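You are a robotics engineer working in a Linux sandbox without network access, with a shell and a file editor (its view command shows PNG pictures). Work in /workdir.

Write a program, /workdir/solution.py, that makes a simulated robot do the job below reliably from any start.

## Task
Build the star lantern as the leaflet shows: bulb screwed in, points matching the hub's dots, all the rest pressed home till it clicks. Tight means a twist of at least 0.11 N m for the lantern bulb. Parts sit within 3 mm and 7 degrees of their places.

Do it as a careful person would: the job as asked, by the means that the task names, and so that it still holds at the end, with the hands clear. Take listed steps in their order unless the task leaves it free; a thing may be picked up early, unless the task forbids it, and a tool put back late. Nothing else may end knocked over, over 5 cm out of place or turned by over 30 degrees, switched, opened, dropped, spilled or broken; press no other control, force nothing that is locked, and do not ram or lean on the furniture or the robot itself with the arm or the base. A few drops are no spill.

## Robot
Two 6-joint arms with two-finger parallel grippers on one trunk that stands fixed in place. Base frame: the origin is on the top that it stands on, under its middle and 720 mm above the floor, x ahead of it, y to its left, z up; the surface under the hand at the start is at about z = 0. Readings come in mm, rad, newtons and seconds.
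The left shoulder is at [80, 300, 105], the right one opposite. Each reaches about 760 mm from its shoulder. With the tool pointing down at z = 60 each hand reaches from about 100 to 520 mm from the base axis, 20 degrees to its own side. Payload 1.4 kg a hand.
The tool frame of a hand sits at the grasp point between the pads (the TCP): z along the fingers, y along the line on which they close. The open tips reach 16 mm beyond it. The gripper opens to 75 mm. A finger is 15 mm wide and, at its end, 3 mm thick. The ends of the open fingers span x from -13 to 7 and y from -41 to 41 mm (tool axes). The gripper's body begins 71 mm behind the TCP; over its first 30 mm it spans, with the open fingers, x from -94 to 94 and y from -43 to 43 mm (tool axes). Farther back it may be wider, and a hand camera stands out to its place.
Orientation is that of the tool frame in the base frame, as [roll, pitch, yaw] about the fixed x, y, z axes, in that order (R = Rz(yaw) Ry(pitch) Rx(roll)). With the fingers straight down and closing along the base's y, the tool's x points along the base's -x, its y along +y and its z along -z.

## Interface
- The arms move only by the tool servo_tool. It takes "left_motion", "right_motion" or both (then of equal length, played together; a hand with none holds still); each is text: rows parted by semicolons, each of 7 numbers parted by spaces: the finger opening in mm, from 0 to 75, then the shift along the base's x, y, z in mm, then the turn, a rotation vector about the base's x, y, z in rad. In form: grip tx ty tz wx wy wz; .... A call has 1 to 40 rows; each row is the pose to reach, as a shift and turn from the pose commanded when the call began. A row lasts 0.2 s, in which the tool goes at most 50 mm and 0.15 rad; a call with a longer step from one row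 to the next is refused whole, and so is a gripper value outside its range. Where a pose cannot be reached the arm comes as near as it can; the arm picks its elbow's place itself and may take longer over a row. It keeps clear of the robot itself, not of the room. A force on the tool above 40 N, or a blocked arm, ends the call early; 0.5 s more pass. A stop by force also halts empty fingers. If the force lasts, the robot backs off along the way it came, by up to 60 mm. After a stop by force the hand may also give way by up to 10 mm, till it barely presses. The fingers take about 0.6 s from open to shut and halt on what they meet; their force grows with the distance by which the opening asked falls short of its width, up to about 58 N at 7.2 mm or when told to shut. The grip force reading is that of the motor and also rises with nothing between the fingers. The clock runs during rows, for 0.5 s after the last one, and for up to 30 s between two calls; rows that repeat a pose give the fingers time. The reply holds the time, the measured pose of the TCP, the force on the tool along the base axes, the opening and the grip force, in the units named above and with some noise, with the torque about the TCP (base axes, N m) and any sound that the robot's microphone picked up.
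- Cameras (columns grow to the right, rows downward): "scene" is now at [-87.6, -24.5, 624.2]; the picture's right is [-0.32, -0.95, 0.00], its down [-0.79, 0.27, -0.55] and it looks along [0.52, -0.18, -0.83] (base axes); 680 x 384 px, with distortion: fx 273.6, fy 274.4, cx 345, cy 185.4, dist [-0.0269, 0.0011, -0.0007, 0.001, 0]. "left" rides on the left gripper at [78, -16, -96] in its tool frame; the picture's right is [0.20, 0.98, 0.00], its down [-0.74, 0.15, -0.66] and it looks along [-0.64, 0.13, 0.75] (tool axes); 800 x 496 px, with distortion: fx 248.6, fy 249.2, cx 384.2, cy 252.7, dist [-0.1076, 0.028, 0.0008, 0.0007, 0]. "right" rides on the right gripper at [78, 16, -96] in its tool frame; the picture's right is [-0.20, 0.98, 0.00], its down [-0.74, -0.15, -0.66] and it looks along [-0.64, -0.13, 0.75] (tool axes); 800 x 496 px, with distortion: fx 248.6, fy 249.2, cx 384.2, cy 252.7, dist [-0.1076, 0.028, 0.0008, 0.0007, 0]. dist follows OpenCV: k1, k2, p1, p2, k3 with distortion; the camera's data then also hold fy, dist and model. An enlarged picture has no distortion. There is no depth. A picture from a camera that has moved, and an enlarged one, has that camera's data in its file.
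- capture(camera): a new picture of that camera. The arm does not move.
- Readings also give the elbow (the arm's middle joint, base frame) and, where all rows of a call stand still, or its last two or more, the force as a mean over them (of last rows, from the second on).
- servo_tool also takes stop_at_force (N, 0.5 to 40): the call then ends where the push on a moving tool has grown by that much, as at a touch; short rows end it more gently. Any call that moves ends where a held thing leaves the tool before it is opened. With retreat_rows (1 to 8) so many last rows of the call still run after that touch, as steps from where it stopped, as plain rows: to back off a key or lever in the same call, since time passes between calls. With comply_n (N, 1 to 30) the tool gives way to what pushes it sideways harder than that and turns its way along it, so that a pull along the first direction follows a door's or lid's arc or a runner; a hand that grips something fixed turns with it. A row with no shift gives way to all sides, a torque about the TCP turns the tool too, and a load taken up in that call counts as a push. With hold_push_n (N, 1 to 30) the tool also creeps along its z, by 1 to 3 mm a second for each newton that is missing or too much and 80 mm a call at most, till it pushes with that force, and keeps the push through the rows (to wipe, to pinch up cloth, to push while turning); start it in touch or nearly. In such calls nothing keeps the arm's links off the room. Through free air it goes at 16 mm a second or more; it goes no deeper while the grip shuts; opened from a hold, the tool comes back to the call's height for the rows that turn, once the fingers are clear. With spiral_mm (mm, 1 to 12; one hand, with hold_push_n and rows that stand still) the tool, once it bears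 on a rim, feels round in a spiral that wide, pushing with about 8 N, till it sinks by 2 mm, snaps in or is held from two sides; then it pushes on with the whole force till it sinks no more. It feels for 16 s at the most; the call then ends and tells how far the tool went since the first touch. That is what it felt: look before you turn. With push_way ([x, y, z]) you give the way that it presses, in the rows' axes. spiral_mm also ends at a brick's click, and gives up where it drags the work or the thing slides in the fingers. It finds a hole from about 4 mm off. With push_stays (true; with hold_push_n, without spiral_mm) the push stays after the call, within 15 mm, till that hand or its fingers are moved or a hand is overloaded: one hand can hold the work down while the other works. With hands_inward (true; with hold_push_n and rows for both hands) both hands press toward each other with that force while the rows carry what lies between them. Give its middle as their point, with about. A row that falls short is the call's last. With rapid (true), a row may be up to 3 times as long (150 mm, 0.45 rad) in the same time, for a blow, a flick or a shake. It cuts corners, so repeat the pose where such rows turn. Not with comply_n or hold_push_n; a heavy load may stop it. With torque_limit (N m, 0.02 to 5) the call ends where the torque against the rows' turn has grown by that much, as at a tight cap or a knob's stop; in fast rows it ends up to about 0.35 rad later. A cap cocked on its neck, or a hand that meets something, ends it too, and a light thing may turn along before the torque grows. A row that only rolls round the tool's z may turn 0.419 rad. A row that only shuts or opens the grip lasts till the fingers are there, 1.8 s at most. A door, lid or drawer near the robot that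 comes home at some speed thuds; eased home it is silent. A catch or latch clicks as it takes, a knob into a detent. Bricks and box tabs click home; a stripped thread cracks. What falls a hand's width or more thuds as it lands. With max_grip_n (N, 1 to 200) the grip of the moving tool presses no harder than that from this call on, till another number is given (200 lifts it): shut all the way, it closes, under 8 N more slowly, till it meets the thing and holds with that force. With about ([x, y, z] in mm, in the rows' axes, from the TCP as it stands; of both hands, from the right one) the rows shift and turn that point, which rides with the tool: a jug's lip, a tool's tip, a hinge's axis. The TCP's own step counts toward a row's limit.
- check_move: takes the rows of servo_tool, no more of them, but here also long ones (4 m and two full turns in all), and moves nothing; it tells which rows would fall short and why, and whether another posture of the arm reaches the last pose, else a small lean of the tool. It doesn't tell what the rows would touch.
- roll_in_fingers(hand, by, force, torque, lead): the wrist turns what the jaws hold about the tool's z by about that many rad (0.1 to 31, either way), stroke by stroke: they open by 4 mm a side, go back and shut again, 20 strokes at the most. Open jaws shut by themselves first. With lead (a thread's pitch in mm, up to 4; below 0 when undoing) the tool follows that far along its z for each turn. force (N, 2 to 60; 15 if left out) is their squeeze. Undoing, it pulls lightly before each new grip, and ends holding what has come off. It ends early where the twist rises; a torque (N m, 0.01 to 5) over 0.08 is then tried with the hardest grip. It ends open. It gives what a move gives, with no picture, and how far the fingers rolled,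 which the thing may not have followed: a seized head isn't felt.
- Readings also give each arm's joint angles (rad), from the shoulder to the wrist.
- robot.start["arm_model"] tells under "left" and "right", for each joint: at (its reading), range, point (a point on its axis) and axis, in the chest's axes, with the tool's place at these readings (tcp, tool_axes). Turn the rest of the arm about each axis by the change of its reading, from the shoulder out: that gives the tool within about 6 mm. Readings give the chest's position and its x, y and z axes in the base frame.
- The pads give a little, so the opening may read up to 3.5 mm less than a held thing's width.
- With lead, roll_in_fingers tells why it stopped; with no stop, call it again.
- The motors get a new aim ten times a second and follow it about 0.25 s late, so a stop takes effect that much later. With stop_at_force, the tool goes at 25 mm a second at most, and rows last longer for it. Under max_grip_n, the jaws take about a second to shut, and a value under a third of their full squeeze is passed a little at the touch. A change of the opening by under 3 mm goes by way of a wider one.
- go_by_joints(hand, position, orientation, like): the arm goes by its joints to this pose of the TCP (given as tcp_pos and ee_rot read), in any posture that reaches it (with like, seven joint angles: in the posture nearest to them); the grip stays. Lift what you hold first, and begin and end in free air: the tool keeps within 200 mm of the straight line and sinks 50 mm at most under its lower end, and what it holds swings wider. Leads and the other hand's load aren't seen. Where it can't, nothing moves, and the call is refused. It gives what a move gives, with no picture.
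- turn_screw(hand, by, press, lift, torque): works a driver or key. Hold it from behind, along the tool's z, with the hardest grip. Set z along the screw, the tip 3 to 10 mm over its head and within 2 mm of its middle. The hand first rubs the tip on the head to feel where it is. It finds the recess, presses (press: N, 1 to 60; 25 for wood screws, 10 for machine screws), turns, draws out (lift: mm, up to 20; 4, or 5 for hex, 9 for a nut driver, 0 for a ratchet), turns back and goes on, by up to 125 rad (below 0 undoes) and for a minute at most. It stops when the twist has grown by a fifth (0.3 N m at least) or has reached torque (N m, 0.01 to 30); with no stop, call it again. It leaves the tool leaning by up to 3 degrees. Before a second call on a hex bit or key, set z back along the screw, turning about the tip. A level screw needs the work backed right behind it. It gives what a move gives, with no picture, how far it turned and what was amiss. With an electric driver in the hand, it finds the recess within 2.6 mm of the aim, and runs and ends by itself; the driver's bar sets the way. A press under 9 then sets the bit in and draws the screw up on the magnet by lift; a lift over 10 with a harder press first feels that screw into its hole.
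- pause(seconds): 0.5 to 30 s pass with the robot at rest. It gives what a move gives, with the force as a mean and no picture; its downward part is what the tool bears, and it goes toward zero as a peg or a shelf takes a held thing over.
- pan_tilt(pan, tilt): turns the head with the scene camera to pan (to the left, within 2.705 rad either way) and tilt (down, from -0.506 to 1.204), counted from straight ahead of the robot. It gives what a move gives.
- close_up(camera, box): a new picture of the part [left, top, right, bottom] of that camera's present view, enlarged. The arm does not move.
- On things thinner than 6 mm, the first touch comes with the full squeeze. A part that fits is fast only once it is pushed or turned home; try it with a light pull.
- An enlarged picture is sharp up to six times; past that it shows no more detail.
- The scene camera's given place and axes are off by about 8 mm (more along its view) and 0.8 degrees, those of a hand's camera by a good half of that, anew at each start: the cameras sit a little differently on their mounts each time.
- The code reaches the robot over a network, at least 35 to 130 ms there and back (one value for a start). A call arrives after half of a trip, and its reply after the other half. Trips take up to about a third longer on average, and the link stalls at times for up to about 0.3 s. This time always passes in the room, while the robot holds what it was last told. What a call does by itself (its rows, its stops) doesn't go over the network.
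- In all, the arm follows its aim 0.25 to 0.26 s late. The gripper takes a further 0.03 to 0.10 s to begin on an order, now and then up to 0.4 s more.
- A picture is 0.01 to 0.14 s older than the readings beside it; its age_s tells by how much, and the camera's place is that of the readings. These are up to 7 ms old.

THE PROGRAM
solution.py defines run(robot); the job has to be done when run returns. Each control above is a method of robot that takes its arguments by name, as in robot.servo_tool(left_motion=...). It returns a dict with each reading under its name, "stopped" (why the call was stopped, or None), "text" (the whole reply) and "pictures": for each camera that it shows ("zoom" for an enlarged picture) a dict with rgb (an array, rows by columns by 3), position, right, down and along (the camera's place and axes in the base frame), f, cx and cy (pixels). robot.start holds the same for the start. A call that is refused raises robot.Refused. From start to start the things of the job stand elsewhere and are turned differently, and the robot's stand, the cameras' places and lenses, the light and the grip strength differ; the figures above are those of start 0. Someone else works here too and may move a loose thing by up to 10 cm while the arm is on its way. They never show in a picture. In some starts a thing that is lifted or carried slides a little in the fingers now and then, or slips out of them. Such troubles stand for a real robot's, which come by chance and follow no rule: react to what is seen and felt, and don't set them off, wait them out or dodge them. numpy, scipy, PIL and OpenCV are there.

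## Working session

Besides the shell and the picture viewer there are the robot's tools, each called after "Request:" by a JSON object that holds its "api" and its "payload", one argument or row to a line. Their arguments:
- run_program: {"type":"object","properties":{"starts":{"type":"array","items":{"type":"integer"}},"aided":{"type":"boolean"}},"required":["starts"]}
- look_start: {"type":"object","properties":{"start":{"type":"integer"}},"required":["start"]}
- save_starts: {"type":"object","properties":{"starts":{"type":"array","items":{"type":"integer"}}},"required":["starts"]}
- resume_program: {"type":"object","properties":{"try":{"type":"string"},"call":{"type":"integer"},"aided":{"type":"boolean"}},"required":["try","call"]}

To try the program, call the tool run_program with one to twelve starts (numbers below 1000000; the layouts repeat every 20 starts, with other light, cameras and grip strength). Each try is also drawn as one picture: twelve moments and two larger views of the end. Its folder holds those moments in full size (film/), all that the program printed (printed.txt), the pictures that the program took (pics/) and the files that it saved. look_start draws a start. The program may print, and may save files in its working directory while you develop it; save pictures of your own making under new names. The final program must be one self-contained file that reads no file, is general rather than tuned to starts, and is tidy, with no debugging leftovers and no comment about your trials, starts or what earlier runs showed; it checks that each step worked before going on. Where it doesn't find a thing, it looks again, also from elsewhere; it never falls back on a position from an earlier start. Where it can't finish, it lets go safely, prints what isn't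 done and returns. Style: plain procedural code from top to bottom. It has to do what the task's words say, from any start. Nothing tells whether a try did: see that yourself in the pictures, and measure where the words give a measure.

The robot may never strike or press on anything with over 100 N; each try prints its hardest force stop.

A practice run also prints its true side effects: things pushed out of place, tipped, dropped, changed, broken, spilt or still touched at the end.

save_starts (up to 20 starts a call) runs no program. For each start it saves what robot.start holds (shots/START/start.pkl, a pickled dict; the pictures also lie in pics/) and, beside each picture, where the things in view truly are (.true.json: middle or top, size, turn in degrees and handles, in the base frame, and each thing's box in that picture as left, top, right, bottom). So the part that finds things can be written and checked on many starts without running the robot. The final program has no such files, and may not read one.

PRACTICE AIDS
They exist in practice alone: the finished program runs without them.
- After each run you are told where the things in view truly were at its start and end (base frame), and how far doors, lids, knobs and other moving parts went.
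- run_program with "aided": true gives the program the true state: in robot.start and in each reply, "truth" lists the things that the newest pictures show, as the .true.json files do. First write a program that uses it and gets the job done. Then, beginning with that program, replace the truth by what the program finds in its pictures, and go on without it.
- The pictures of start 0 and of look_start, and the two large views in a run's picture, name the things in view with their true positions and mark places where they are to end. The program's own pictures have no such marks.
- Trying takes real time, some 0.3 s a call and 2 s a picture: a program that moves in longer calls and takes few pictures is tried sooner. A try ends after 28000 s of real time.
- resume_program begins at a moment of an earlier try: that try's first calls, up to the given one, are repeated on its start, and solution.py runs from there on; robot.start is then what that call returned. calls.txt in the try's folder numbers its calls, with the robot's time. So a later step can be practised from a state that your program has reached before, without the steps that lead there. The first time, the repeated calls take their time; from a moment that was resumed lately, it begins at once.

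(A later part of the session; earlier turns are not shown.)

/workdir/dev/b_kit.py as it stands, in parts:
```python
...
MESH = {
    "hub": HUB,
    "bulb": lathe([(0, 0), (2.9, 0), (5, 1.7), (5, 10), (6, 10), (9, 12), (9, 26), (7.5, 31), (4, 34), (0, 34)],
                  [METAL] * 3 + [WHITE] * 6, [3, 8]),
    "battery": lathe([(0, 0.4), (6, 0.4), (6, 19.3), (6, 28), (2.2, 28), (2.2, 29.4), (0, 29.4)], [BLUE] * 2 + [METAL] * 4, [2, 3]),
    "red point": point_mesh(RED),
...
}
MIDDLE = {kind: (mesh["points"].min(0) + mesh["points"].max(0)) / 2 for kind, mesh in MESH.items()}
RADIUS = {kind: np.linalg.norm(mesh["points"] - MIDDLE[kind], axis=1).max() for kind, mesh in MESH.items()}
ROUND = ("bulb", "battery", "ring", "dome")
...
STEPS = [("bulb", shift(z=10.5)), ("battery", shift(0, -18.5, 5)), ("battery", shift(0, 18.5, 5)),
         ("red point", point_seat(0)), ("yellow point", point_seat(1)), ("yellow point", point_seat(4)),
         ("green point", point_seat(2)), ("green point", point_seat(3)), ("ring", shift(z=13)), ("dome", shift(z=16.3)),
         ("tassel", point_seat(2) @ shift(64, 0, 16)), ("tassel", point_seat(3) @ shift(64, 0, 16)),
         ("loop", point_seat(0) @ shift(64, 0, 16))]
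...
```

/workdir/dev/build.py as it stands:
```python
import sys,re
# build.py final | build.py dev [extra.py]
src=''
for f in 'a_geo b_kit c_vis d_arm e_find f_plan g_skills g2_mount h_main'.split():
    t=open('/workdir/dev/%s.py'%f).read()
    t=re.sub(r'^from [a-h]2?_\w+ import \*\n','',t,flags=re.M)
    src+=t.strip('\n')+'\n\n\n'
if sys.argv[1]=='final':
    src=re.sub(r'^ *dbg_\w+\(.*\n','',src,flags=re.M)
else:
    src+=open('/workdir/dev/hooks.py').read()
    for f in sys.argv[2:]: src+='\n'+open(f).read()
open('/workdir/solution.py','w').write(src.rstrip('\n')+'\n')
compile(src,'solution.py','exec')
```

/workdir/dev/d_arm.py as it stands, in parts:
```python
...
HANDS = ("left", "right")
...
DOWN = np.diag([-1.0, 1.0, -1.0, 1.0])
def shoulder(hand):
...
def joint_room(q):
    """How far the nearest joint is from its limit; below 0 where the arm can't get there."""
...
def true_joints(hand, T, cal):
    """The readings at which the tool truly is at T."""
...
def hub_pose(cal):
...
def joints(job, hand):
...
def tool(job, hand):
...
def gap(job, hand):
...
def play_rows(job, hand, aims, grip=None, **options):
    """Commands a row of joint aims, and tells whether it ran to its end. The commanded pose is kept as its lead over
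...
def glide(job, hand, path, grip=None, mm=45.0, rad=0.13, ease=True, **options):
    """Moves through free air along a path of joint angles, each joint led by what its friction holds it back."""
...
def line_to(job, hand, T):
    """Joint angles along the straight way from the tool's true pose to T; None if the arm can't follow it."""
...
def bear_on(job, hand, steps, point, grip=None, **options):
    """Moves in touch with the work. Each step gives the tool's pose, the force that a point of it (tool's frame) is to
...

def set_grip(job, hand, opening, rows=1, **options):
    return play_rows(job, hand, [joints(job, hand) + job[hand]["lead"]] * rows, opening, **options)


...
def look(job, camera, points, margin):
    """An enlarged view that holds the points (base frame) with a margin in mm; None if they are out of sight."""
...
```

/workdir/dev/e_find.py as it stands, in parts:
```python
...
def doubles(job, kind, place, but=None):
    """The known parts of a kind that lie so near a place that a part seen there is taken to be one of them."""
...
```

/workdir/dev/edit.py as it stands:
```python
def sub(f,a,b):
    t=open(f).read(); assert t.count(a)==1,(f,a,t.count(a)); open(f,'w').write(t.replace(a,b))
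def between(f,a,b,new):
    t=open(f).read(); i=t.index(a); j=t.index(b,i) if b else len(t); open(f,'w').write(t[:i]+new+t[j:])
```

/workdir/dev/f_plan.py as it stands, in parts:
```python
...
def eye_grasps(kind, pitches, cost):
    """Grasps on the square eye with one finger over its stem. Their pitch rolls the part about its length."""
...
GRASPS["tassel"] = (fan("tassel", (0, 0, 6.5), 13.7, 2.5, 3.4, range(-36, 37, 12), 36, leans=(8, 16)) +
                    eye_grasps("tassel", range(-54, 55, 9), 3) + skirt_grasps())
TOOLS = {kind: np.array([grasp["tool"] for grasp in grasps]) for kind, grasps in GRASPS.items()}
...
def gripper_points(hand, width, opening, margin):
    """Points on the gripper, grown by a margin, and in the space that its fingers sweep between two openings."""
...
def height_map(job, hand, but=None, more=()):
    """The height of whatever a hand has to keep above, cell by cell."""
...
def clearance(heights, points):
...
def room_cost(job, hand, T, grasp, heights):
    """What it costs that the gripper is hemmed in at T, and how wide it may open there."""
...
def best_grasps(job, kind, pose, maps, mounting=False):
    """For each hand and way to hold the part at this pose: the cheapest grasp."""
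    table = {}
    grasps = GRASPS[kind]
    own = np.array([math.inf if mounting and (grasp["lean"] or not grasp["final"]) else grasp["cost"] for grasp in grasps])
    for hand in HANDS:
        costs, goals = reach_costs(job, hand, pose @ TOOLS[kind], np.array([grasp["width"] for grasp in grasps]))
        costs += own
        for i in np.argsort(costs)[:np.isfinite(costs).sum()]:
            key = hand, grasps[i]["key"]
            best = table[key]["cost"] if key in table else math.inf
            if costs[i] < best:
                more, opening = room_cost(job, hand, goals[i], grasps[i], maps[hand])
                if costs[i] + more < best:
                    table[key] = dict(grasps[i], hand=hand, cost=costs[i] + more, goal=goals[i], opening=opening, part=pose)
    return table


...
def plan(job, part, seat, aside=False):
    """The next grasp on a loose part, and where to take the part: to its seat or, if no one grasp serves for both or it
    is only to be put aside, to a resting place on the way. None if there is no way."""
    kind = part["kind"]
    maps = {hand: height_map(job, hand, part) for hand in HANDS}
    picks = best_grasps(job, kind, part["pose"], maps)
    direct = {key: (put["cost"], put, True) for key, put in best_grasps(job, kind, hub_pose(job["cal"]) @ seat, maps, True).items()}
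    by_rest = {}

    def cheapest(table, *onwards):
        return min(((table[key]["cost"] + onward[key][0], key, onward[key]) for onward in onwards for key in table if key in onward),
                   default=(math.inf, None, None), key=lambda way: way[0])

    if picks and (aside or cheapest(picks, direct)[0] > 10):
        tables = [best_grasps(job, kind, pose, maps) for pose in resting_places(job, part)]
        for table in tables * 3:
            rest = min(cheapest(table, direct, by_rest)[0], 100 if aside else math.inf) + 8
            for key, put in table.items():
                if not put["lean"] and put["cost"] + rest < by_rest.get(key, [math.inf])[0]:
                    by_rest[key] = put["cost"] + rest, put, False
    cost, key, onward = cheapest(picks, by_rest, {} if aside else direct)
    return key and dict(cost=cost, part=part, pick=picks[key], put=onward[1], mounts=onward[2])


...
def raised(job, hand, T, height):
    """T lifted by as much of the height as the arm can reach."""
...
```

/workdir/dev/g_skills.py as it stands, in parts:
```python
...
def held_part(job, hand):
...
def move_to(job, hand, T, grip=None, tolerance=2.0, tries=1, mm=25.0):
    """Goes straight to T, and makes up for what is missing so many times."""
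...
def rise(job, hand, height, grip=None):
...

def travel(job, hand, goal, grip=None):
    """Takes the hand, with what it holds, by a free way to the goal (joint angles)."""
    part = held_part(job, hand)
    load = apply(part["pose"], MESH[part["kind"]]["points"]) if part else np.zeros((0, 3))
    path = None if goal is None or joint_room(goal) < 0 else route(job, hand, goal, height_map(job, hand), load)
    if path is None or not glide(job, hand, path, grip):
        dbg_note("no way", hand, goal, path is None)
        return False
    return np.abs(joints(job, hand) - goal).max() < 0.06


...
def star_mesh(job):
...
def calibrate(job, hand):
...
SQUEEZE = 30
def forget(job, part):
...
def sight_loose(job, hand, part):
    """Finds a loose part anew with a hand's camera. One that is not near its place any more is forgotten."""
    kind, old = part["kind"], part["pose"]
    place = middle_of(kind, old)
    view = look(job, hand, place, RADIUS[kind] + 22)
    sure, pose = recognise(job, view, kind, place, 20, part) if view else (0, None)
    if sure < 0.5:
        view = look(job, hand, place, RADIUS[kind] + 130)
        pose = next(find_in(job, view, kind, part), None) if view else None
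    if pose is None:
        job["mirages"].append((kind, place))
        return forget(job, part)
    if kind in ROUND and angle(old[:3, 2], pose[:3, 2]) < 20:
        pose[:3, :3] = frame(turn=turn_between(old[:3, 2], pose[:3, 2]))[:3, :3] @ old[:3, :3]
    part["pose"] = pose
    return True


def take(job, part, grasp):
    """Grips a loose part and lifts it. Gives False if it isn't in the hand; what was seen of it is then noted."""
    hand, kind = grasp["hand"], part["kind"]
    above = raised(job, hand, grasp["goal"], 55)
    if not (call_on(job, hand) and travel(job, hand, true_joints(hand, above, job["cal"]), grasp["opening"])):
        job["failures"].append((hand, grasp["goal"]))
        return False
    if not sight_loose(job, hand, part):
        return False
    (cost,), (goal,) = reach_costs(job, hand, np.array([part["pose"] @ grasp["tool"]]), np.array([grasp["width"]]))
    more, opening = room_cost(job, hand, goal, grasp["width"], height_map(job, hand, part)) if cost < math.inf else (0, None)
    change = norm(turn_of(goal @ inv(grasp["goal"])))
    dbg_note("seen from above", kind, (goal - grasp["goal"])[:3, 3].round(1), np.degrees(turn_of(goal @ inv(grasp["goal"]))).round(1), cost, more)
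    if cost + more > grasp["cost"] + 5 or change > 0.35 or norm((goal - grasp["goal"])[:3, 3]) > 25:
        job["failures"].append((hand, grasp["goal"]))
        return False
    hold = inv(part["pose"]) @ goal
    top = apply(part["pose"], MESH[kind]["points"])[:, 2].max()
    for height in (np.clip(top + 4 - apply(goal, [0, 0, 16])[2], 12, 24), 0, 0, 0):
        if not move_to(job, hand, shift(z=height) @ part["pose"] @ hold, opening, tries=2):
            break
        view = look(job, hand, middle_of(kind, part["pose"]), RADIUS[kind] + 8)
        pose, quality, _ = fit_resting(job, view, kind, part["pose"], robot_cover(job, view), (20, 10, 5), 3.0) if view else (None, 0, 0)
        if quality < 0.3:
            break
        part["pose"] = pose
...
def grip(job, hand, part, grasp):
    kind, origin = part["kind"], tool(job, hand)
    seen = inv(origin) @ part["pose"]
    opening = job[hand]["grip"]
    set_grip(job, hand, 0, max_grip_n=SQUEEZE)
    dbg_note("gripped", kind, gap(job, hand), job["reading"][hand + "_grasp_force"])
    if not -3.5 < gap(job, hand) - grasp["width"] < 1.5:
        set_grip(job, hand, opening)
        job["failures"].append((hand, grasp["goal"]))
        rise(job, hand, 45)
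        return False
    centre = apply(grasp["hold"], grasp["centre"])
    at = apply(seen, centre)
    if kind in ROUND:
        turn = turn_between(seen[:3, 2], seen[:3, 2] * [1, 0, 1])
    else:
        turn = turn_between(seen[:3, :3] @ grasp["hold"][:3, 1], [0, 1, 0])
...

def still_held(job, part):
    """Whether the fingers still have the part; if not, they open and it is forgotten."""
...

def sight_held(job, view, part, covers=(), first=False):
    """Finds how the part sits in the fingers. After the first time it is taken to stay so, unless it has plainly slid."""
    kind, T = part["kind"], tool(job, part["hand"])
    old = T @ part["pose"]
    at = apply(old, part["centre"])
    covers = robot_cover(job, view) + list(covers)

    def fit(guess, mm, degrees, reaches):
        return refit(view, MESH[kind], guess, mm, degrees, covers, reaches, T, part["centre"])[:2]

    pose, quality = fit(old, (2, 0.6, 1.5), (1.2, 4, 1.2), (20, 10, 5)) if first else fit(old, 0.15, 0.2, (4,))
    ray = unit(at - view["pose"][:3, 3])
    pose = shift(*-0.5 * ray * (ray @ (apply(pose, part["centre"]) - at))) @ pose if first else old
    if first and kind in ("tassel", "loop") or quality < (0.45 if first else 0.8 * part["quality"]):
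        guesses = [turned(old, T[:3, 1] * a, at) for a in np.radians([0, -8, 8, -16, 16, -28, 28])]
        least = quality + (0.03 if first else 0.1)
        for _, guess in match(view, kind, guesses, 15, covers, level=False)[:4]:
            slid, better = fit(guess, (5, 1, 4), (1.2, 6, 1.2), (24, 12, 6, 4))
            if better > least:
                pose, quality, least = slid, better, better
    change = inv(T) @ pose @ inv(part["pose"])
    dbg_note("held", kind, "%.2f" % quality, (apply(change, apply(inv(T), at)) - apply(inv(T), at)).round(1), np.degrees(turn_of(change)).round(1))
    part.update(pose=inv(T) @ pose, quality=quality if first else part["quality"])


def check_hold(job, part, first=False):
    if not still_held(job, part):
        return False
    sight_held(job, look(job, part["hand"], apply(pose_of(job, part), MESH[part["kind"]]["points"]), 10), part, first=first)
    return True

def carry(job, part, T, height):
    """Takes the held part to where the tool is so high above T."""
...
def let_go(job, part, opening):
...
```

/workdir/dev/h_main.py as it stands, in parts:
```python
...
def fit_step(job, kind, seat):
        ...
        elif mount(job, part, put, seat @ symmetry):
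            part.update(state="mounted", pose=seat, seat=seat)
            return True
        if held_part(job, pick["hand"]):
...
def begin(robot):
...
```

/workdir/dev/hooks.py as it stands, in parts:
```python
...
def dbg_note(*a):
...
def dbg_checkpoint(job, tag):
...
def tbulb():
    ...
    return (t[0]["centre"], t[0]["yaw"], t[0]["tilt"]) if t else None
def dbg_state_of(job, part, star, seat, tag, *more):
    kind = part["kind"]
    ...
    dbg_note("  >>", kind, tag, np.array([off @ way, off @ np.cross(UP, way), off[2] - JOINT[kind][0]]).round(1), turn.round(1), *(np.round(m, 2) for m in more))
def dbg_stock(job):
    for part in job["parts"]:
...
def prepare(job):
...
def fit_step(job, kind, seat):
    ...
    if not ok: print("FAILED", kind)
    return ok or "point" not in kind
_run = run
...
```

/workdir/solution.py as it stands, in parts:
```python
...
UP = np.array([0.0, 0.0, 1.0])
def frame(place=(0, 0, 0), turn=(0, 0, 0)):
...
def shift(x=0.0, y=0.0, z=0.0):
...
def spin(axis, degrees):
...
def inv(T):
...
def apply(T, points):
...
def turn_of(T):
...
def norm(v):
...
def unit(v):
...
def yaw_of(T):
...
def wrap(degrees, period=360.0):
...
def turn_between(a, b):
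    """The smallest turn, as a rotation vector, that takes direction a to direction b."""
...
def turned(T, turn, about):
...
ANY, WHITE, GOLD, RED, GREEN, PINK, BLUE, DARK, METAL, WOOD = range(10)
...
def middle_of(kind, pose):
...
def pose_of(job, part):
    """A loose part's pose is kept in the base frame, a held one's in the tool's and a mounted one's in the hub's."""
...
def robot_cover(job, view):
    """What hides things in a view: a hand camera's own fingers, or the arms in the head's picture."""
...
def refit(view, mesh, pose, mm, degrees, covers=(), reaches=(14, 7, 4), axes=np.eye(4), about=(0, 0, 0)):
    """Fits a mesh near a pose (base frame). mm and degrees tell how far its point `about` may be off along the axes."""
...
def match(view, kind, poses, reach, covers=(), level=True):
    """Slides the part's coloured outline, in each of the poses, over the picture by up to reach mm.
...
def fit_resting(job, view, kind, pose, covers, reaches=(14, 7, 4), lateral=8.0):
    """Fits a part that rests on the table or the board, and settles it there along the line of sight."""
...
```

```bash
cd /workdir/dev; python3 - <<'E'
from edit import *
sub('f_plan.py','eye_grasps("tassel", range(-54, 55, 9), 3)','eye_grasps("tassel", range(-54, 55, 9), 4)')
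sub('f_plan.py','cheapest(picks, direct)[0] > 10','cheapest(picks, direct)[0] > 8')
sub('f_plan.py','100 if aside else math.inf) + 8','100 if aside else math.inf) + 5')
# ---- arm
sub('d_arm.py','''def set_grip(job, hand, opening, rows=1, **options):
    return play_rows(job, hand, [joints(job, hand) + job[hand]["lead"]] * rows, opening, **options)''',
'''def set_grip(job, hand, opening, **options):
    return any(play_rows(job, hand, [joints(job, hand) + job[hand]["lead"]], opening, **options) for _ in range(3))''')
# ---- skills
sub('g_skills.py','''def travel(job''','''def way_out(T):
    """Upward, as far as that lies along the pads of a tool at T."""
    return unit(UP - T[2, 1] * T[:3, 1])


def draw_back(job, hand, height=45):
    """Takes the open fingers off a part."""
    T = tool(job, hand)
    path = line_to(job, hand, shift(*14 * way_out(T)) @ T) if abs(T[2, 1]) > 0.15 else None
    if path is not None:
        glide(job, hand, path, mm=10.0, ease=False)
    rise(job, hand, height - (tool(job, hand) - T)[2, 3])


def travel(job''')
sub('g_skills.py','''    part["pose"] = pose
    return True


def take(''','''    part["pose"] = pose
    for other in doubles(job, kind, middle_of(kind, pose), part):
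        if other["state"] == "loose":
            forget(job, other)
    return True


def take(''')
sub('g_skills.py','''    above = raised(job, hand, grasp["goal"], 55)''','''    above = raised(job, hand, shift(*(way_out(grasp["goal"]) - UP) * 20) @ grasp["goal"], 55)''')
sub('g_skills.py','room_cost(job, hand, goal, grasp["width"], height_map','room_cost(job, hand, goal, grasp, height_map')
between('g_skills.py','''    top = apply(part["pose"], MESH[kind]["points"])[:, 2].max()''','''def still_held''','''    out = way_out(goal)
    top = ((apply(part["pose"], MESH[kind]["points"]) - apply(goal, [0, 0, 16])) @ out).max()
    for k, height in enumerate((np.clip(top + 4, 12, 24), 0, 0, 0)):
        if not move_to(job, hand, shift(*height * out) @ part["pose"] @ hold, opening, tries=2):
            break
        view = look(job, hand, middle_of(kind, part["pose"]), RADIUS[kind] + 8)
        pose, quality, _ = fit_resting(job, view, kind, part["pose"], robot_cover(job, view), (20, 10, 5), 3.0) if view else (None, 0, 0)
        if quality < 0.3:
            break
        part["pose"] = pose
        off = apply(inv(tool(job, hand)) @ shift(*height * out) @ pose @ hold, grasp["centre"]) - grasp["centre"]
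        dbg_note("approach", round(height), "quality %.2f" % quality, "off", off.round(1))
        if height == 0 and (np.abs(off) < np.array([2.2, 3.0, 1.5]) * (0.8 + 0.25 * k)).all():
            return grip(job, hand, part, grasp)
    job["failures"].append((hand, grasp["goal"]))
    draw_back(job, hand)
    return False


def grip(job, hand, part, grasp):
    kind, origin = part["kind"], tool(job, hand)
    seen = inv(origin) @ part["pose"]
    opening = job[hand]["grip"]
    set_grip(job, hand, 0, max_grip_n=SQUEEZE)
    dbg_note("gripped", kind, gap(job, hand), job["reading"][hand + "_grasp_force"])
    if not -3.5 < gap(job, hand) - grasp["width"] < 1.8:
        set_grip(job, hand, opening)
        job["failures"].append((hand, grasp["goal"]))
        draw_back(job, hand)
        return False
    centre = apply(grasp["hold"], grasp["centre"])
    at = apply(seen, centre)
    if grasp["axis"] is None:
        turn = turn_between(seen[:3, :3] @ grasp["hold"][:3, 1], [0, 1, 0])
    else:
        axis = seen[:3, :3] @ grasp["axis"]
        turn = turn_between(axis, axis * [1, 0, 1])
    part.update(state="held", hand=hand, pose=shift(y=-at[1]) @ turned(seen, turn, at), centre=centre, width=gap(job, hand),
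                origin=origin, opening=opening)
    rise(job, hand, 45)
    return check_hold(job, part, first=True)


''')
between('g_skills.py','def sight_held','def check_hold','''def sight_held(job, view, part, covers=(), first=False):
    """Finds how the part sits in the fingers. After the first time it is taken to stay so, unless it has plainly slid
    down between the pads or swung about them."""
    kind, T = part["kind"], tool(job, part["hand"])
    mesh = SHADED_BULB if kind == "bulb" else MESH[kind]
    old = T @ part["pose"]
    at = apply(old, part["centre"])
    covers = robot_cover(job, view) + list(covers)
    ray = unit(at - view["pose"][:3, 3])
    if first:
        pose, quality, _ = refit(view, mesh, old, (1.5, 0.6, 1.2), (1.2, 4, 1.2), covers, (20, 10, 5), T, part["centre"])
        pose = shift(*-0.5 * ray * (ray @ (apply(pose, part["centre"]) - at))) @ pose
    else:
        pose, quality = old, refit(view, mesh, old, 0.15, 0.2, covers, (4,), T, part["centre"])[1]
    if first and kind in ("tassel", "loop") or quality < (0.45 if first else 0.8 * part["quality"]):
        axes = turned(T, turn_between(T[:3, 2], -way_out(T)), at)
        guesses = [turned(old, T[:3, 1] * a, at) for a in np.radians([0, -8, 8, -16, 16, -28, 28])]
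        kept, least = pose, quality + (0.03 if first else 0.1)
        for guess in [old] + [guess for _, guess in match(view, kind, guesses, 15, covers, level=False)[:4]]:
            prior = shift(*(at - apply(guess, part["centre"]))) @ guess
            slid, better, _ = refit(view, mesh, guess, (1, 0.5, 4), (1.2, 6, 1.2), covers, (24, 12, 6, 4), axes, part["centre"], prior)
            plain = np.linalg.norm(np.cross(apply(slid, mesh["points"]) - apply(kept, mesh["points"]), ray), axis=1).max() > 1.3
            if plain and better > least:
                pose, quality, least = slid, better, better
    change = inv(T) @ pose @ inv(part["pose"])
    dbg_note("held", kind, "%.2f" % quality, (apply(change, apply(inv(T), at)) - apply(inv(T), at)).round(1), np.degrees(turn_of(change)).round(1))
    part.update(pose=inv(T) @ pose, quality=quality if first else part["quality"])


''')
sub('g_skills.py','''    set_grip(job, hand, opening)
    rise(job, hand, 45)


def set_down''','''    set_grip(job, hand, opening)
    draw_back(job, hand)


def set_down''')
sub('b_kit.py','''MIDDLE = {''','''SHADED_BULB = dict(MESH["bulb"], colour=np.full(len(MESH["bulb"]["colour"]), METAL))
MIDDLE = {''')
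sub('h_main.py','''    for hand in HANDS:
        if not calibrate(job, hand):
            return "the %s hand's camera did not find the hub" % hand
''','''    for hand in HANDS:
        before = hub_pose(job["cal"])
        if not calibrate(job, hand):
            return "the %s hand's camera did not find the hub" % hand
        for part in job["parts"]:
            part["pose"] = hub_pose(job["cal"]) @ inv(before) @ part["pose"]
''')
sub('h_main.py','''            part.update(state="mounted", pose=seat, seat=seat)''','''            part.update(state="mounted", pose=seat, seat=seat)''')
E
cat > g2_mount.py <<'E'
from g_skills import *
# ---------------------------------------------------------------- mounting a part
# While a hand works at the star, job["star"] is the star's pose as that hand's camera last saw it.

# For each kind: how far above its seat it first meets the star, the radius of its joint (below 0 where the part has the
# hole), the tilt with which it is felt in, and the bearings along which it may slide.
ANY_WAY = (0, 135, 270, 45, 180, 315, 90, 225)
JOINT = {"bulb": (7.8, 5, 10, ANY_WAY), "battery": (9.7, 6, 12, ANY_WAY), "ring": (7.3, -32, 4, ANY_WAY),
         "dome": (17, -36, 4, ANY_WAY), "tassel": (5.5, -3.6, 12, (45, -45)), "loop": (5.5, -3.6, 12, (45, -135, -45, 135)),
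         **{kind: (7.5, -3, 11, (0,)) for kind in ("red point", "yellow point", "green point")}}
CHARMS = ("tassel", "loop")


def joint_of(kind):
    """The point of a part that has to meet its seat."""
    return np.array([-9.4, 0, 5.3] if "point" in kind else [0, 0, 0], float)


def carrier(job, seat):
    """The point on whose tip a seat lies."""
    return min((part for part in job["parts"] if part["state"] == "mounted" and "point" in part["kind"]),
               key=lambda part: norm(apply(part["seat"], [64, 0, 16]) - seat[:3, 3]))


def true_seat(job, part):
    """The part's seat in the base frame. Those on the points' tips move with the points' play."""
    if part["kind"] in CHARMS:
        point = carrier(job, part["seat"])
        return job["star"] @ point["pose"] @ inv(point["seat"]) @ part["seat"]
    return job["star"] @ part["seat"]


def off_seat(job, part):
    """How far a part is from its seat: the shift of its joint, and the turn in degrees."""
    kind, pose, base = part["kind"], pose_of(job, part), true_seat(job, part)
    turn = turn_between(base[:3, 2], pose[:3, 2]) if kind in ROUND else turn_of(pose @ inv(base))
    return apply(pose, joint_of(kind)) - apply(base, joint_of(kind)), np.degrees(turn)


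def sight_star(job, view, about, covers):
    """Finds the star near where it was seen before, and tells whether it did."""
    mesh, star = star_mesh(job), job["star"]
    pose, quality, _ = refit(view, mesh, star, (3, 3, 2), 0.6, covers, (24, 12, 6, 4), about=about, prior=job["anchor"])
    for a in np.arange(6) * math.pi / 3 if quality < 0.4 else ():
        guess = shift(7 * math.cos(a), 7 * math.sin(a)) @ star
        other, better, _ = refit(view, mesh, guess, (4, 4, 2), (0.6, 0.6, 2), covers, (24, 12, 6, 4), about=about, prior=job["anchor"])
        pose, quality = (other, better) if better > quality + 0.05 else (pose, quality)
    dbg_note("star", "%.2f" % quality, (apply(pose, about) - apply(job["anchor"], about)).round(1), np.degrees(turn_of(pose @ inv(job["anchor"]))).round(1))
    job["star"] = pose if quality > 0.25 else star
    return quality > 0.25


def sight_seat(job, part, span=28):
    """Sees the held part and the star in one picture, and tells whether both are there."""
    if not still_held(job, part):
        return False
    kind, hand = part["kind"], part["hand"]
    about = apply(part["seat"], joint_of(kind))
    shown = [apply(pose_of(job, part), MESH[kind]["points"]), apply(job["star"], about) + [[x, y, 0] for x in (-span, span) for y in (-span, span)]]
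    if kind in CHARMS:
        point = carrier(job, part["seat"])
        shown.append(apply(job["star"] @ point["pose"], MESH[point["kind"]]["points"]))
    view = look(job, hand, np.vstack(shown), 5)
    sight_held(job, view, part, [(star_mesh(job), job["star"])])
    covers = robot_cover(job, view) + [(MESH[kind], pose_of(job, part))]
    if not sight_star(job, view, about, covers):
        return False
    if kind in CHARMS:
        pose, quality, _ = refit(view, MESH[point["kind"]], job["star"] @ point["pose"], (0.4, 0.4, 0.2), (0.2, 0.2, 2), covers,
                                 (24, 12, 6, 4), about=joint_of(point["kind"]), prior=job["star"] @ point["seat"])
        dbg_note("carrier", "%.2f" % quality, np.degrees(turn_of(inv(point["seat"]) @ inv(job["star"]) @ pose)).round(1))
        point["pose"] = inv(job["star"]) @ pose if quality > 0.3 else point["pose"]
    return True


def tilted(part, base, way, along, height, tilt):
    """The part's pose over its entry, shifted along a way and tilted about the edge that is to catch."""
    entry, radius = JOINT[part["kind"]][:2]
    pivot = apply(base, joint_of(part["kind"])) + radius * way
    turn = np.cross(UP, way) * math.radians(tilt) * np.sign(radius)
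    return shift(*(way * along + UP * (entry + height))) @ turned(base, turn, pivot)


def ways_in(job, part):
    """The ways along which the part can be felt in, each with its tilt; the best first."""
    hand, kind, base = part["hand"], part["kind"], true_seat(job, part)
    _, radius, full, bearings = JOINT[kind]
    heights = height_map(job, hand)
    points = gripper_points(hand, round(part["width"]), round(part["width"]), 1)
    if radius > 0:
        points = np.vstack([points, apply(part["pose"], MESH[kind]["points"][MESH[kind]["points"][:, 2] > 15] * [1.3, 1.3, 1])])
    for share in (1, 0.6, 0.3, 0):
        ways = []
        for bearing in bearings:
            way = (base @ spin("z", bearing))[:3, 0]
            poses = [tilted(part, base, way, 0, height, share * full) @ inv(part["pose"]) for height in (-2, 9)]
            room = min(joint_room(true_joints(hand, T, job["cal"])) for T in poses)
            if room > 0.03 and (share == 0 or clearance(heights, apply(hub_pose(job["cal"]) @ inv(job["star"]) @ poses[0], points)) > 0):
                ways.append((room < 0.15, way, share * full))
        if ways:
            return [(way, tilt) for _, way, tilt in sorted(ways, key=lambda way: way[0])]
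    return []


def work_at(job, part, steps):
    """Takes the held part through steps of its own pose, the force on its joint and the rows for it. Then looks."""
    bear_on(job, part["hand"], [(pose @ inv(part["pose"]), force, rows) for pose, force, rows in steps],
            apply(part["pose"], joint_of(part["kind"])))
    return sight_seat(job, part)


def feel_in(job, part, way, tilt, aside):
    """Lowers the tilted part beside its entry, slides it along till the edges meet, rights it and lets it sink. A point
    slides up to the hub's wall and is swept along it. aside shifts all this across the way."""
    kind, hand = part["kind"], part["hand"]
    radius = JOINT[kind][1]
    dip = abs(radius) * math.sin(math.radians(tilt))
    start = 3.0 if "point" in kind else -1.8 if abs(radius) < 5 else -2.5
    across = np.cross(UP, way)

    def pose(along, height, share=1.0, side=0.0):
        return shift(*across * (aside + side)) @ tilted(part, true_seat(job, part), way, along, height, share * tilt)

    move_to(job, hand, pose(start, 9) @ inv(part["pose"]), tries=0)
    if not sight_seat(job, part):
        return False
    move_to(job, hand, pose(start, 3) @ inv(part["pose"]), tolerance=1.0, mm=5.0)
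    if not work_at(job, part, [(pose(start, -dip - 1), -0.5 * UP, 3), (pose(start, -dip - 1.5), -UP, 2)]):
        return False
    dbg_state_of(job, part, "touch", way, tilt)
    if "point" in kind:
        steps = [(pose(-2, -1), -1.5 * way - 0.5 * UP, 6)]
        steps += [(pose(-1, -2.5, 1, 2 * s), s * across - 0.6 * way - 1.2 * UP, 5) for s in (0.7, -0.9, 1.1, -1.1)]
        return work_at(job, part, steps + [(pose(0, -3, 0.5), -1.5 * UP, 3), (pose(0, -4, 0), -2 * UP, 3), (pose(0, -5, 0), -2 * UP, 2)])
    return work_at(job, part, [(pose(0, -2 * dip - 0.5), 1.5 * way - UP, 6), (pose(0, -2 * dip - 0.5, 0.5), 1.5 * way - UP, 4),
                               (pose(0, -3, 0), way - UP, 4), (pose(0, -4, 0), -2 * UP, 4)])


def wiggle(job, part):
    """Rubs the part round and round on its entry, so that one that has only just caught goes in."""
    base = true_seat(job, part)
    sides = [np.array([math.cos(a), math.sin(a), 0]) * min(1.0, 0.5 + a / 12) for a in np.arange(16) * math.pi / 4]
    low = JOINT[part["kind"]][0] - 4
    return work_at(job, part, [(shift(*side + low * UP) @ base, 1.4 * side - 2 * UP, 1) for side in sides] +
                   [(shift(z=low) @ base, -2.5 * UP, 3)])


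def has_entered(job, part):
    off, _ = off_seat(job, part)
    return off[2] < JOINT[part["kind"]][0] - 2.5 and norm(off[:2]) < 3.5


def held_in_socket(job, part):
    """Whether the bulb stays put when it is pushed to either side."""
    pose, places = pose_of(job, part), []
    for side in (1, -1):
        push = side * unit(tool(job, part["hand"])[:3, 1] * [1, 1, 0])
        if not work_at(job, part, [(shift(*2.5 * push) @ pose, 1.3 * push - 0.8 * UP, 4)]):
            return False
        places.append(off_seat(job, part)[0][:2])
    dbg_note("socket", places[0].round(1), places[1].round(1))
    return norm(places[0] - places[1]) < 3 and norm(places[0] + places[1]) < 7 and work_at(job, part, [(pose, -UP, 3)])


def press(job, part, forces, clicks):
    """Presses the part down, harder and harder, till it clicks."""
    T, point = true_seat(job, part) @ inv(part["pose"]), apply(part["pose"], joint_of(part["kind"]))
    for force in forces:
        if job["clicks"] == clicks:
            bear_on(job, part["hand"], [(T, -force * UP, 3), (T, -force * UP, 1)], point)
            dbg_state_of(job, part, "press %d clicks %d" % (force, job["clicks"] - clicks))
    if job["clicks"] > clicks:
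        bear_on(job, part["hand"], [(T, -5 * UP, 3)], point)
    return job["clicks"] > clicks


def grip_higher(job, part):
    """Shifts the fingers up on a part that stands on its seat, so that their tips don't bear on what is under it."""
    hand = part["hand"]
    bear_on(job, hand, [(tool(job, hand), 0 * UP, 3)], UP)
    pose = pose_of(job, part)
    lowest = apply(inv(part["pose"]), [[-5, 0, 16], [7, 0, 16]])[:, 2].min()
    set_grip(job, hand, part["width"] + 5)
    move_to(job, hand, shift(z=np.clip(5.5 - lowest, 1.5, 4)) @ tool(job, hand), tolerance=1.0, mm=5.0)
    set_grip(job, hand, 0, max_grip_n=SQUEEZE)
    part["pose"] = inv(tool(job, hand)) @ pose
    dbg_note("higher", round(lowest, 1), gap(job, hand))
    return still_held(job, part)


def press_home(job, part, clicks):
    if "point" in part["kind"]:
        press(job, part, (4,), clicks)
        return True
    if part["kind"] in CHARMS:
        return press(job, part, (3, 8), clicks) or (grip_higher(job, part) and press(job, part, (4, 9, 15), clicks))
    return press(job, part, (3, 7, 12, 18, 26), clicks)


def sits_right(job, hand, part):
    """Looks at a part that has been let go on its seat."""
    kind, base = part["kind"], true_seat(job, part)
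    view = look(job, hand, apply(base, MIDDLE[kind]), RADIUS[kind] + 35)
    covers = robot_cover(job, view) if view else []
    if not view or not sight_star(job, view, apply(part["seat"], joint_of(kind)), covers + [(MESH[kind], base)]):
        return False
    base = true_seat(job, part)
    fits = [refit(view, MESH[kind], guess, (1.5, 1.5, 1.5), 3, covers + [(star_mesh(job), job["star"])], (20, 10, 5), about=joint_of(kind))
            for guess in (base, shift(z=JOINT[kind][0]) @ base)]
    part["pose"], quality, _ = max(fits, key=lambda fit: fit[1])
    off, turn = off_seat(job, part)
    dbg_note("RESULT", kind, "%.2f %.2f" % (fits[0][1], fits[1][1]), off.round(1), turn.round(1))
    return quality > 0.25 and norm(off) < 4 and norm(turn) < 5


def screw_in(job, hand):
    """Turns the bulb, which stands in its socket, clockwise stroke by stroke. The strokes' grip is so light that it slips
    once the bulb is home; then a firm grip tightens it."""
    def pose(yaw):
        return job["star"] @ shift(z=30) @ spin("z", yaw) @ DOWN @ shift(-1, 0, -11)

    def yaw_now():
        return middle + wrap(yaw_of(inv(job["star"]) @ tool(job, hand) @ inv(DOWN)) - middle)

    def twist():
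        return job["reading"][hand + "_moment"][2]

    way = job["star"][:2, 3] - shoulder(hand)[:2]
    middle = math.degrees(math.atan2(way[1], way[0])) - yaw_of(job["star"])
    yaws = [yaw for yaw in middle + np.arange(-95, 96, 5) if joint_room(true_joints(hand, pose(yaw), job["cal"])) > 0.08]
    if len(yaws) < 10 or not travel(job, hand, true_joints(hand, raised(job, hand, pose(yaws[-1]), 40), job["cal"]), 34):
        return False
    view = look(job, hand, job["star"][:3, 3], 70)
    sight_star(job, view, np.zeros(3), robot_cover(job, view) + [(MESH["bulb"], job["star"] @ shift(z=14))])
    turned_by, tight, stiff = 0.0, False, False
    while turned_by < 1900 and move_to(job, hand, pose(yaws[-1])):
        if stiff or turned_by > 1050:
            set_grip(job, hand, 0, max_grip_n=SQUEEZE)
            for _ in range(10):
                first = yaw_now()
                bear_on(job, hand, [(pose(first - 2.5), -0.5 * UP, 2), (pose(first - 2.5), -0.5 * UP, 2)], UP)
                tight = twist() > 0.28 and first - yaw_now() < 1.5
                dbg_note("twist", tight, round(first - yaw_now(), 1), job["reading"][hand + "_moment"], tbulb())
                if tight or first < yaws[-1] - 7 and twist() < 0.15:
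                    break
            bear_on(job, hand, [(tool(job, hand), 0 * UP, 2)], UP)
            if tight:
                break
            set_grip(job, hand, 26)
        set_grip(job, hand, 0, max_grip_n=12)
        if abs(gap(job, hand) - 17.5) > 2.5:
            break
        first = yaw_now()
        stroke = np.linspace(first, yaws[0], 1 + math.ceil((first - yaws[0]) / 5.5))[1:]
        bear_on(job, hand, [(pose(yaw), -0.5 * UP, 1) for yaw in stroke], UP)
        turned_by, stiff = turned_by + max(30.0, first - yaw_now()), twist() > 0.15
        dbg_note("turned", round(turned_by), gap(job, hand), job["reading"][hand + "_moment"], tbulb())
        bear_on(job, hand, [(tool(job, hand), 0 * UP, 2)], UP)
        set_grip(job, hand, 34)
        glide(job, hand, [true_joints(hand, pose(yaw), job["cal"]) for yaw in yaws if yaw > yaw_now()] or [joints(job, hand)])
    set_grip(job, hand, 34)
    rise(job, hand, 45)
    return tight


def mount(job, part, put, seat):
    """Brings the held part to its seat and makes it fast there. If that fails it may still be in the hand."""
    hand, kind, clicks = part["hand"], part["kind"], job["clicks"]
    part["seat"], job["star"], job["anchor"] = seat, hub_pose(job["cal"]), hub_pose(job["cal"])
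    ready = carry(job, part, job["star"] @ seat @ inv(part["pose"]), JOINT[kind][0] + 30) and sight_seat(job, part, 60)
    ways = ways_in(job, part) if ready else []
    job["anchor"] = job["star"]
    dbg_checkpoint(job, "hover " + kind)
    for (way, tilt), aside in zip(ways * 7, (0, 0, 1.5, -1.5, 0, 3, -3) if len(ways) < 3 else (0, 0, 0, 0, 2, -2)):
        seen = feel_in(job, part, way, tilt, aside)
        dbg_state_of(job, part, "felt in")
        if seen and job["clicks"] == clicks and not has_entered(job, part) and norm(off_seat(job, part)[0][:2]) < 4:
            seen = wiggle(job, part)
            dbg_state_of(job, part, "wiggled")
        if not seen and job["clicks"] == clicks:
            break
        if kind == "bulb":
            done = norm(off_seat(job, part)[0][:2]) < 3.5 and held_in_socket(job, part)
        else:
            done = (job["clicks"] > clicks or has_entered(job, part)) and press_home(job, part, clicks)
        if held_part(job, hand) is not part:
            break
        if done:
            let_go(job, part, put["opening"])
            return sits_right(job, hand, part) or "point" not in kind
        rise(job, hand, 12)
    job["failures"].append((hand, put["goal"]))
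    rise(job, hand, 30)
    return False
E
python3 - <<'E'
from edit import *
sub('h_main.py','''            part.update(state="mounted", pose=seat, seat=seat)
            return True''','''            part.update(state="mounted", pose=seat, seat=seat)
            return kind != "bulb" or any(screw_in(job, pick["hand"]) for _ in range(2))''')
sub('g2_mount.py','''    sight_star(job, view, np.zeros(3), robot_cover(job, view) + [(MESH["bulb"], job["star"] @ shift(z=14))])''','''    sight_star(job, view, np.zeros(3), robot_cover(job, view))''')
between('hooks.py','def dbg_state_of','def dbg_stock','''def dbg_state_of(job, part, tag, *more):
    kind = part["kind"]
    off, turn = off_seat(job, part)
    way = more[0] if more else true_seat(job, part)[:3, 0]
    dbg_note("  >>", kind, tag, np.array([off @ way, off @ np.cross(UP, way), off[2] - JOINT[kind][0]]).round(1), turn.round(1), *(np.round(m, 2) for m in more))
''')
sub('hooks.py','''return ok or "point" not in kind''','''return ok or kind == "tassel"''')
E
cat > e6.py <<'E'
# point insertion trials; bulb twist test
def sweep_variant(job, part, tilt, sweeps, bias, push=1.5, wall=0.6, down=1.2):
    kind, hand = part["kind"], part["hand"]
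    way = true_seat(job, part)[:3, 0]; across = np.cross(UP, way); start = 3.0
    dip = 3 * math.sin(math.radians(tilt))
    def pose(along, height, share=1.0, side=0.0):
        return shift(*across * (bias[1] + side) + way * bias[0]) @ tilted(part, true_seat(job, part), way, along, height, share * tilt)
    move_to(job, hand, pose(start, 9) @ inv(part["pose"]), tries=0)
    if not sight_seat(job, part): return False
    move_to(job, hand, pose(start, 3) @ inv(part["pose"]), tolerance=1.0, mm=5.0)
    if not work_at(job, part, [(pose(start, -dip - 1), -0.5 * UP, 3), (pose(start, -dip - 1.5), -UP, 2)]): return False
    dbg_state_of(job, part, "touch")
    work_at(job, part, [(pose(-2, -1), -push * way - 0.5 * UP, 6)])
    dbg_state_of(job, part, "wall")
    work_at(job, part, [(pose(-1, -2.5, 1, 2 * s), s * across - wall * way - down * UP, 5) for s in sweeps])
    dbg_state_of(job, part, "swept")
    return work_at(job, part, [(pose(0, -3, 0.5), -1.5 * UP, 3), (pose(0, -4, 0), -2 * UP, 3), (pose(0, -5, 0), -2 * UP, 2)])
_feel_in = feel_in
RNG = np.random.default_rng(int(time.time() * 1000) % 100000)
def feel_in(job, part, way, tilt, aside):
    if "point" in part["kind"] and not part.get("tested"):
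        part["tested"] = True
        for name, args in [("A", (min(tilt, 11), (0.7, -0.9, 1.1, -1.1))), ("B", (min(tilt, 5), (0.7, -0.9, 1.1, -1.1))), ("C", (tilt * 1.4, (0.7, -0.9, 1.1, -1.1)))] * 2:
            bias = RNG.uniform(-1.5, 1.5, 2)
            if not sweep_variant(job, part, *args, bias): return False
            dbg_state_of(job, part, "righted")
            r = int(has_entered(job, part))
            if not r and norm(off_seat(job, part)[0][:2]) < 4:
                wiggle(job, part); dbg_state_of(job, part, "wiggled"); r = 2 * has_entered(job, part)
            dbg_note("TRIAL", name, round(args[0]), bias.round(1), r)
            rise(job, part["hand"], 14)
    return _feel_in(job, part, way, tilt, aside)
def crack_test(job, hand):
    def pose(yaw): return job["star"] @ shift(z=30) @ spin("z", yaw) @ DOWN @ shift(-1, 0, -11)
    way = job["star"][:2, 3] - shoulder(hand)[:2]
    yaw = math.degrees(math.atan2(way[1], way[0])) - yaw_of(job["star"]) + 60
    travel(job, hand, true_joints(hand, raised(job, hand, pose(yaw), 40), job["cal"]), 34)
    move_to(job, hand, pose(yaw)); set_grip(job, hand, 0, max_grip_n=200)
    for k in range(1, 16):
        bear_on(job, hand, [(pose(yaw - 2 * k), -0.5 * UP, 2), (pose(yaw - 2 * k), -0.5 * UP, 2)], UP)
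        dbg_note("crack", 2 * k, round(wrap(yaw - yaw_of(inv(job["star"]) @ tool(job, hand) @ inv(DOWN))), 1), job["reading"][hand + "_moment"], job["reading"][hand + "_grasp_force"], tbulb())
    bear_on(job, hand, [(tool(job, hand), 0 * UP, 2)], UP); set_grip(job, hand, 34); rise(job, hand, 45)
def dev_run(robot):
    job = begin(robot); prepare(job)
    hub = [t for t in robot.start.get("truth", []) if "leaflet" in t["name"]]
    if "truth" in robot.start:
        if fit_step(job, *STEPS[0]): crack_test(job, [h for h in HANDS if np.abs(joints(job, h) - job[h]["parking"]).max() > 0.1][0])
        fit_step(job, *STEPS[3])
    else:
        for k in (3, 4, 6): fit_step(job, *STEPS[k])
E
python3 build.py dev e6.py; python3 -m pyflakes /workdir/solution.py 2>/dev/null | head
```

```text
(no output)
```

```bash
cd /workdir/dev; python3 - <<'E'
from edit import *
between('e6.py','    hub = [t for t in',None,'''    if int(robot.start["pictures"]["scene"]["rgb"].sum()) % 3 == 0:
        if fit_step(job, *STEPS[0]): crack_test(job, [h for h in HANDS if np.abs(joints(job, h) - job[h]["parking"]).max() > 0.1][0])
        fit_step(job, *STEPS[3])
    else:
        for k in (3, 6): fit_step(job, *STEPS[k])
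''')
E
python3 build.py dev e6.py; python3 -c "import pyflakes"
```

```text
Traceback (most recent call last):
  File "<string>", line 1, in <module>
    import pyflakes
ModuleNotFoundError: No module named 'pyflakes'
```

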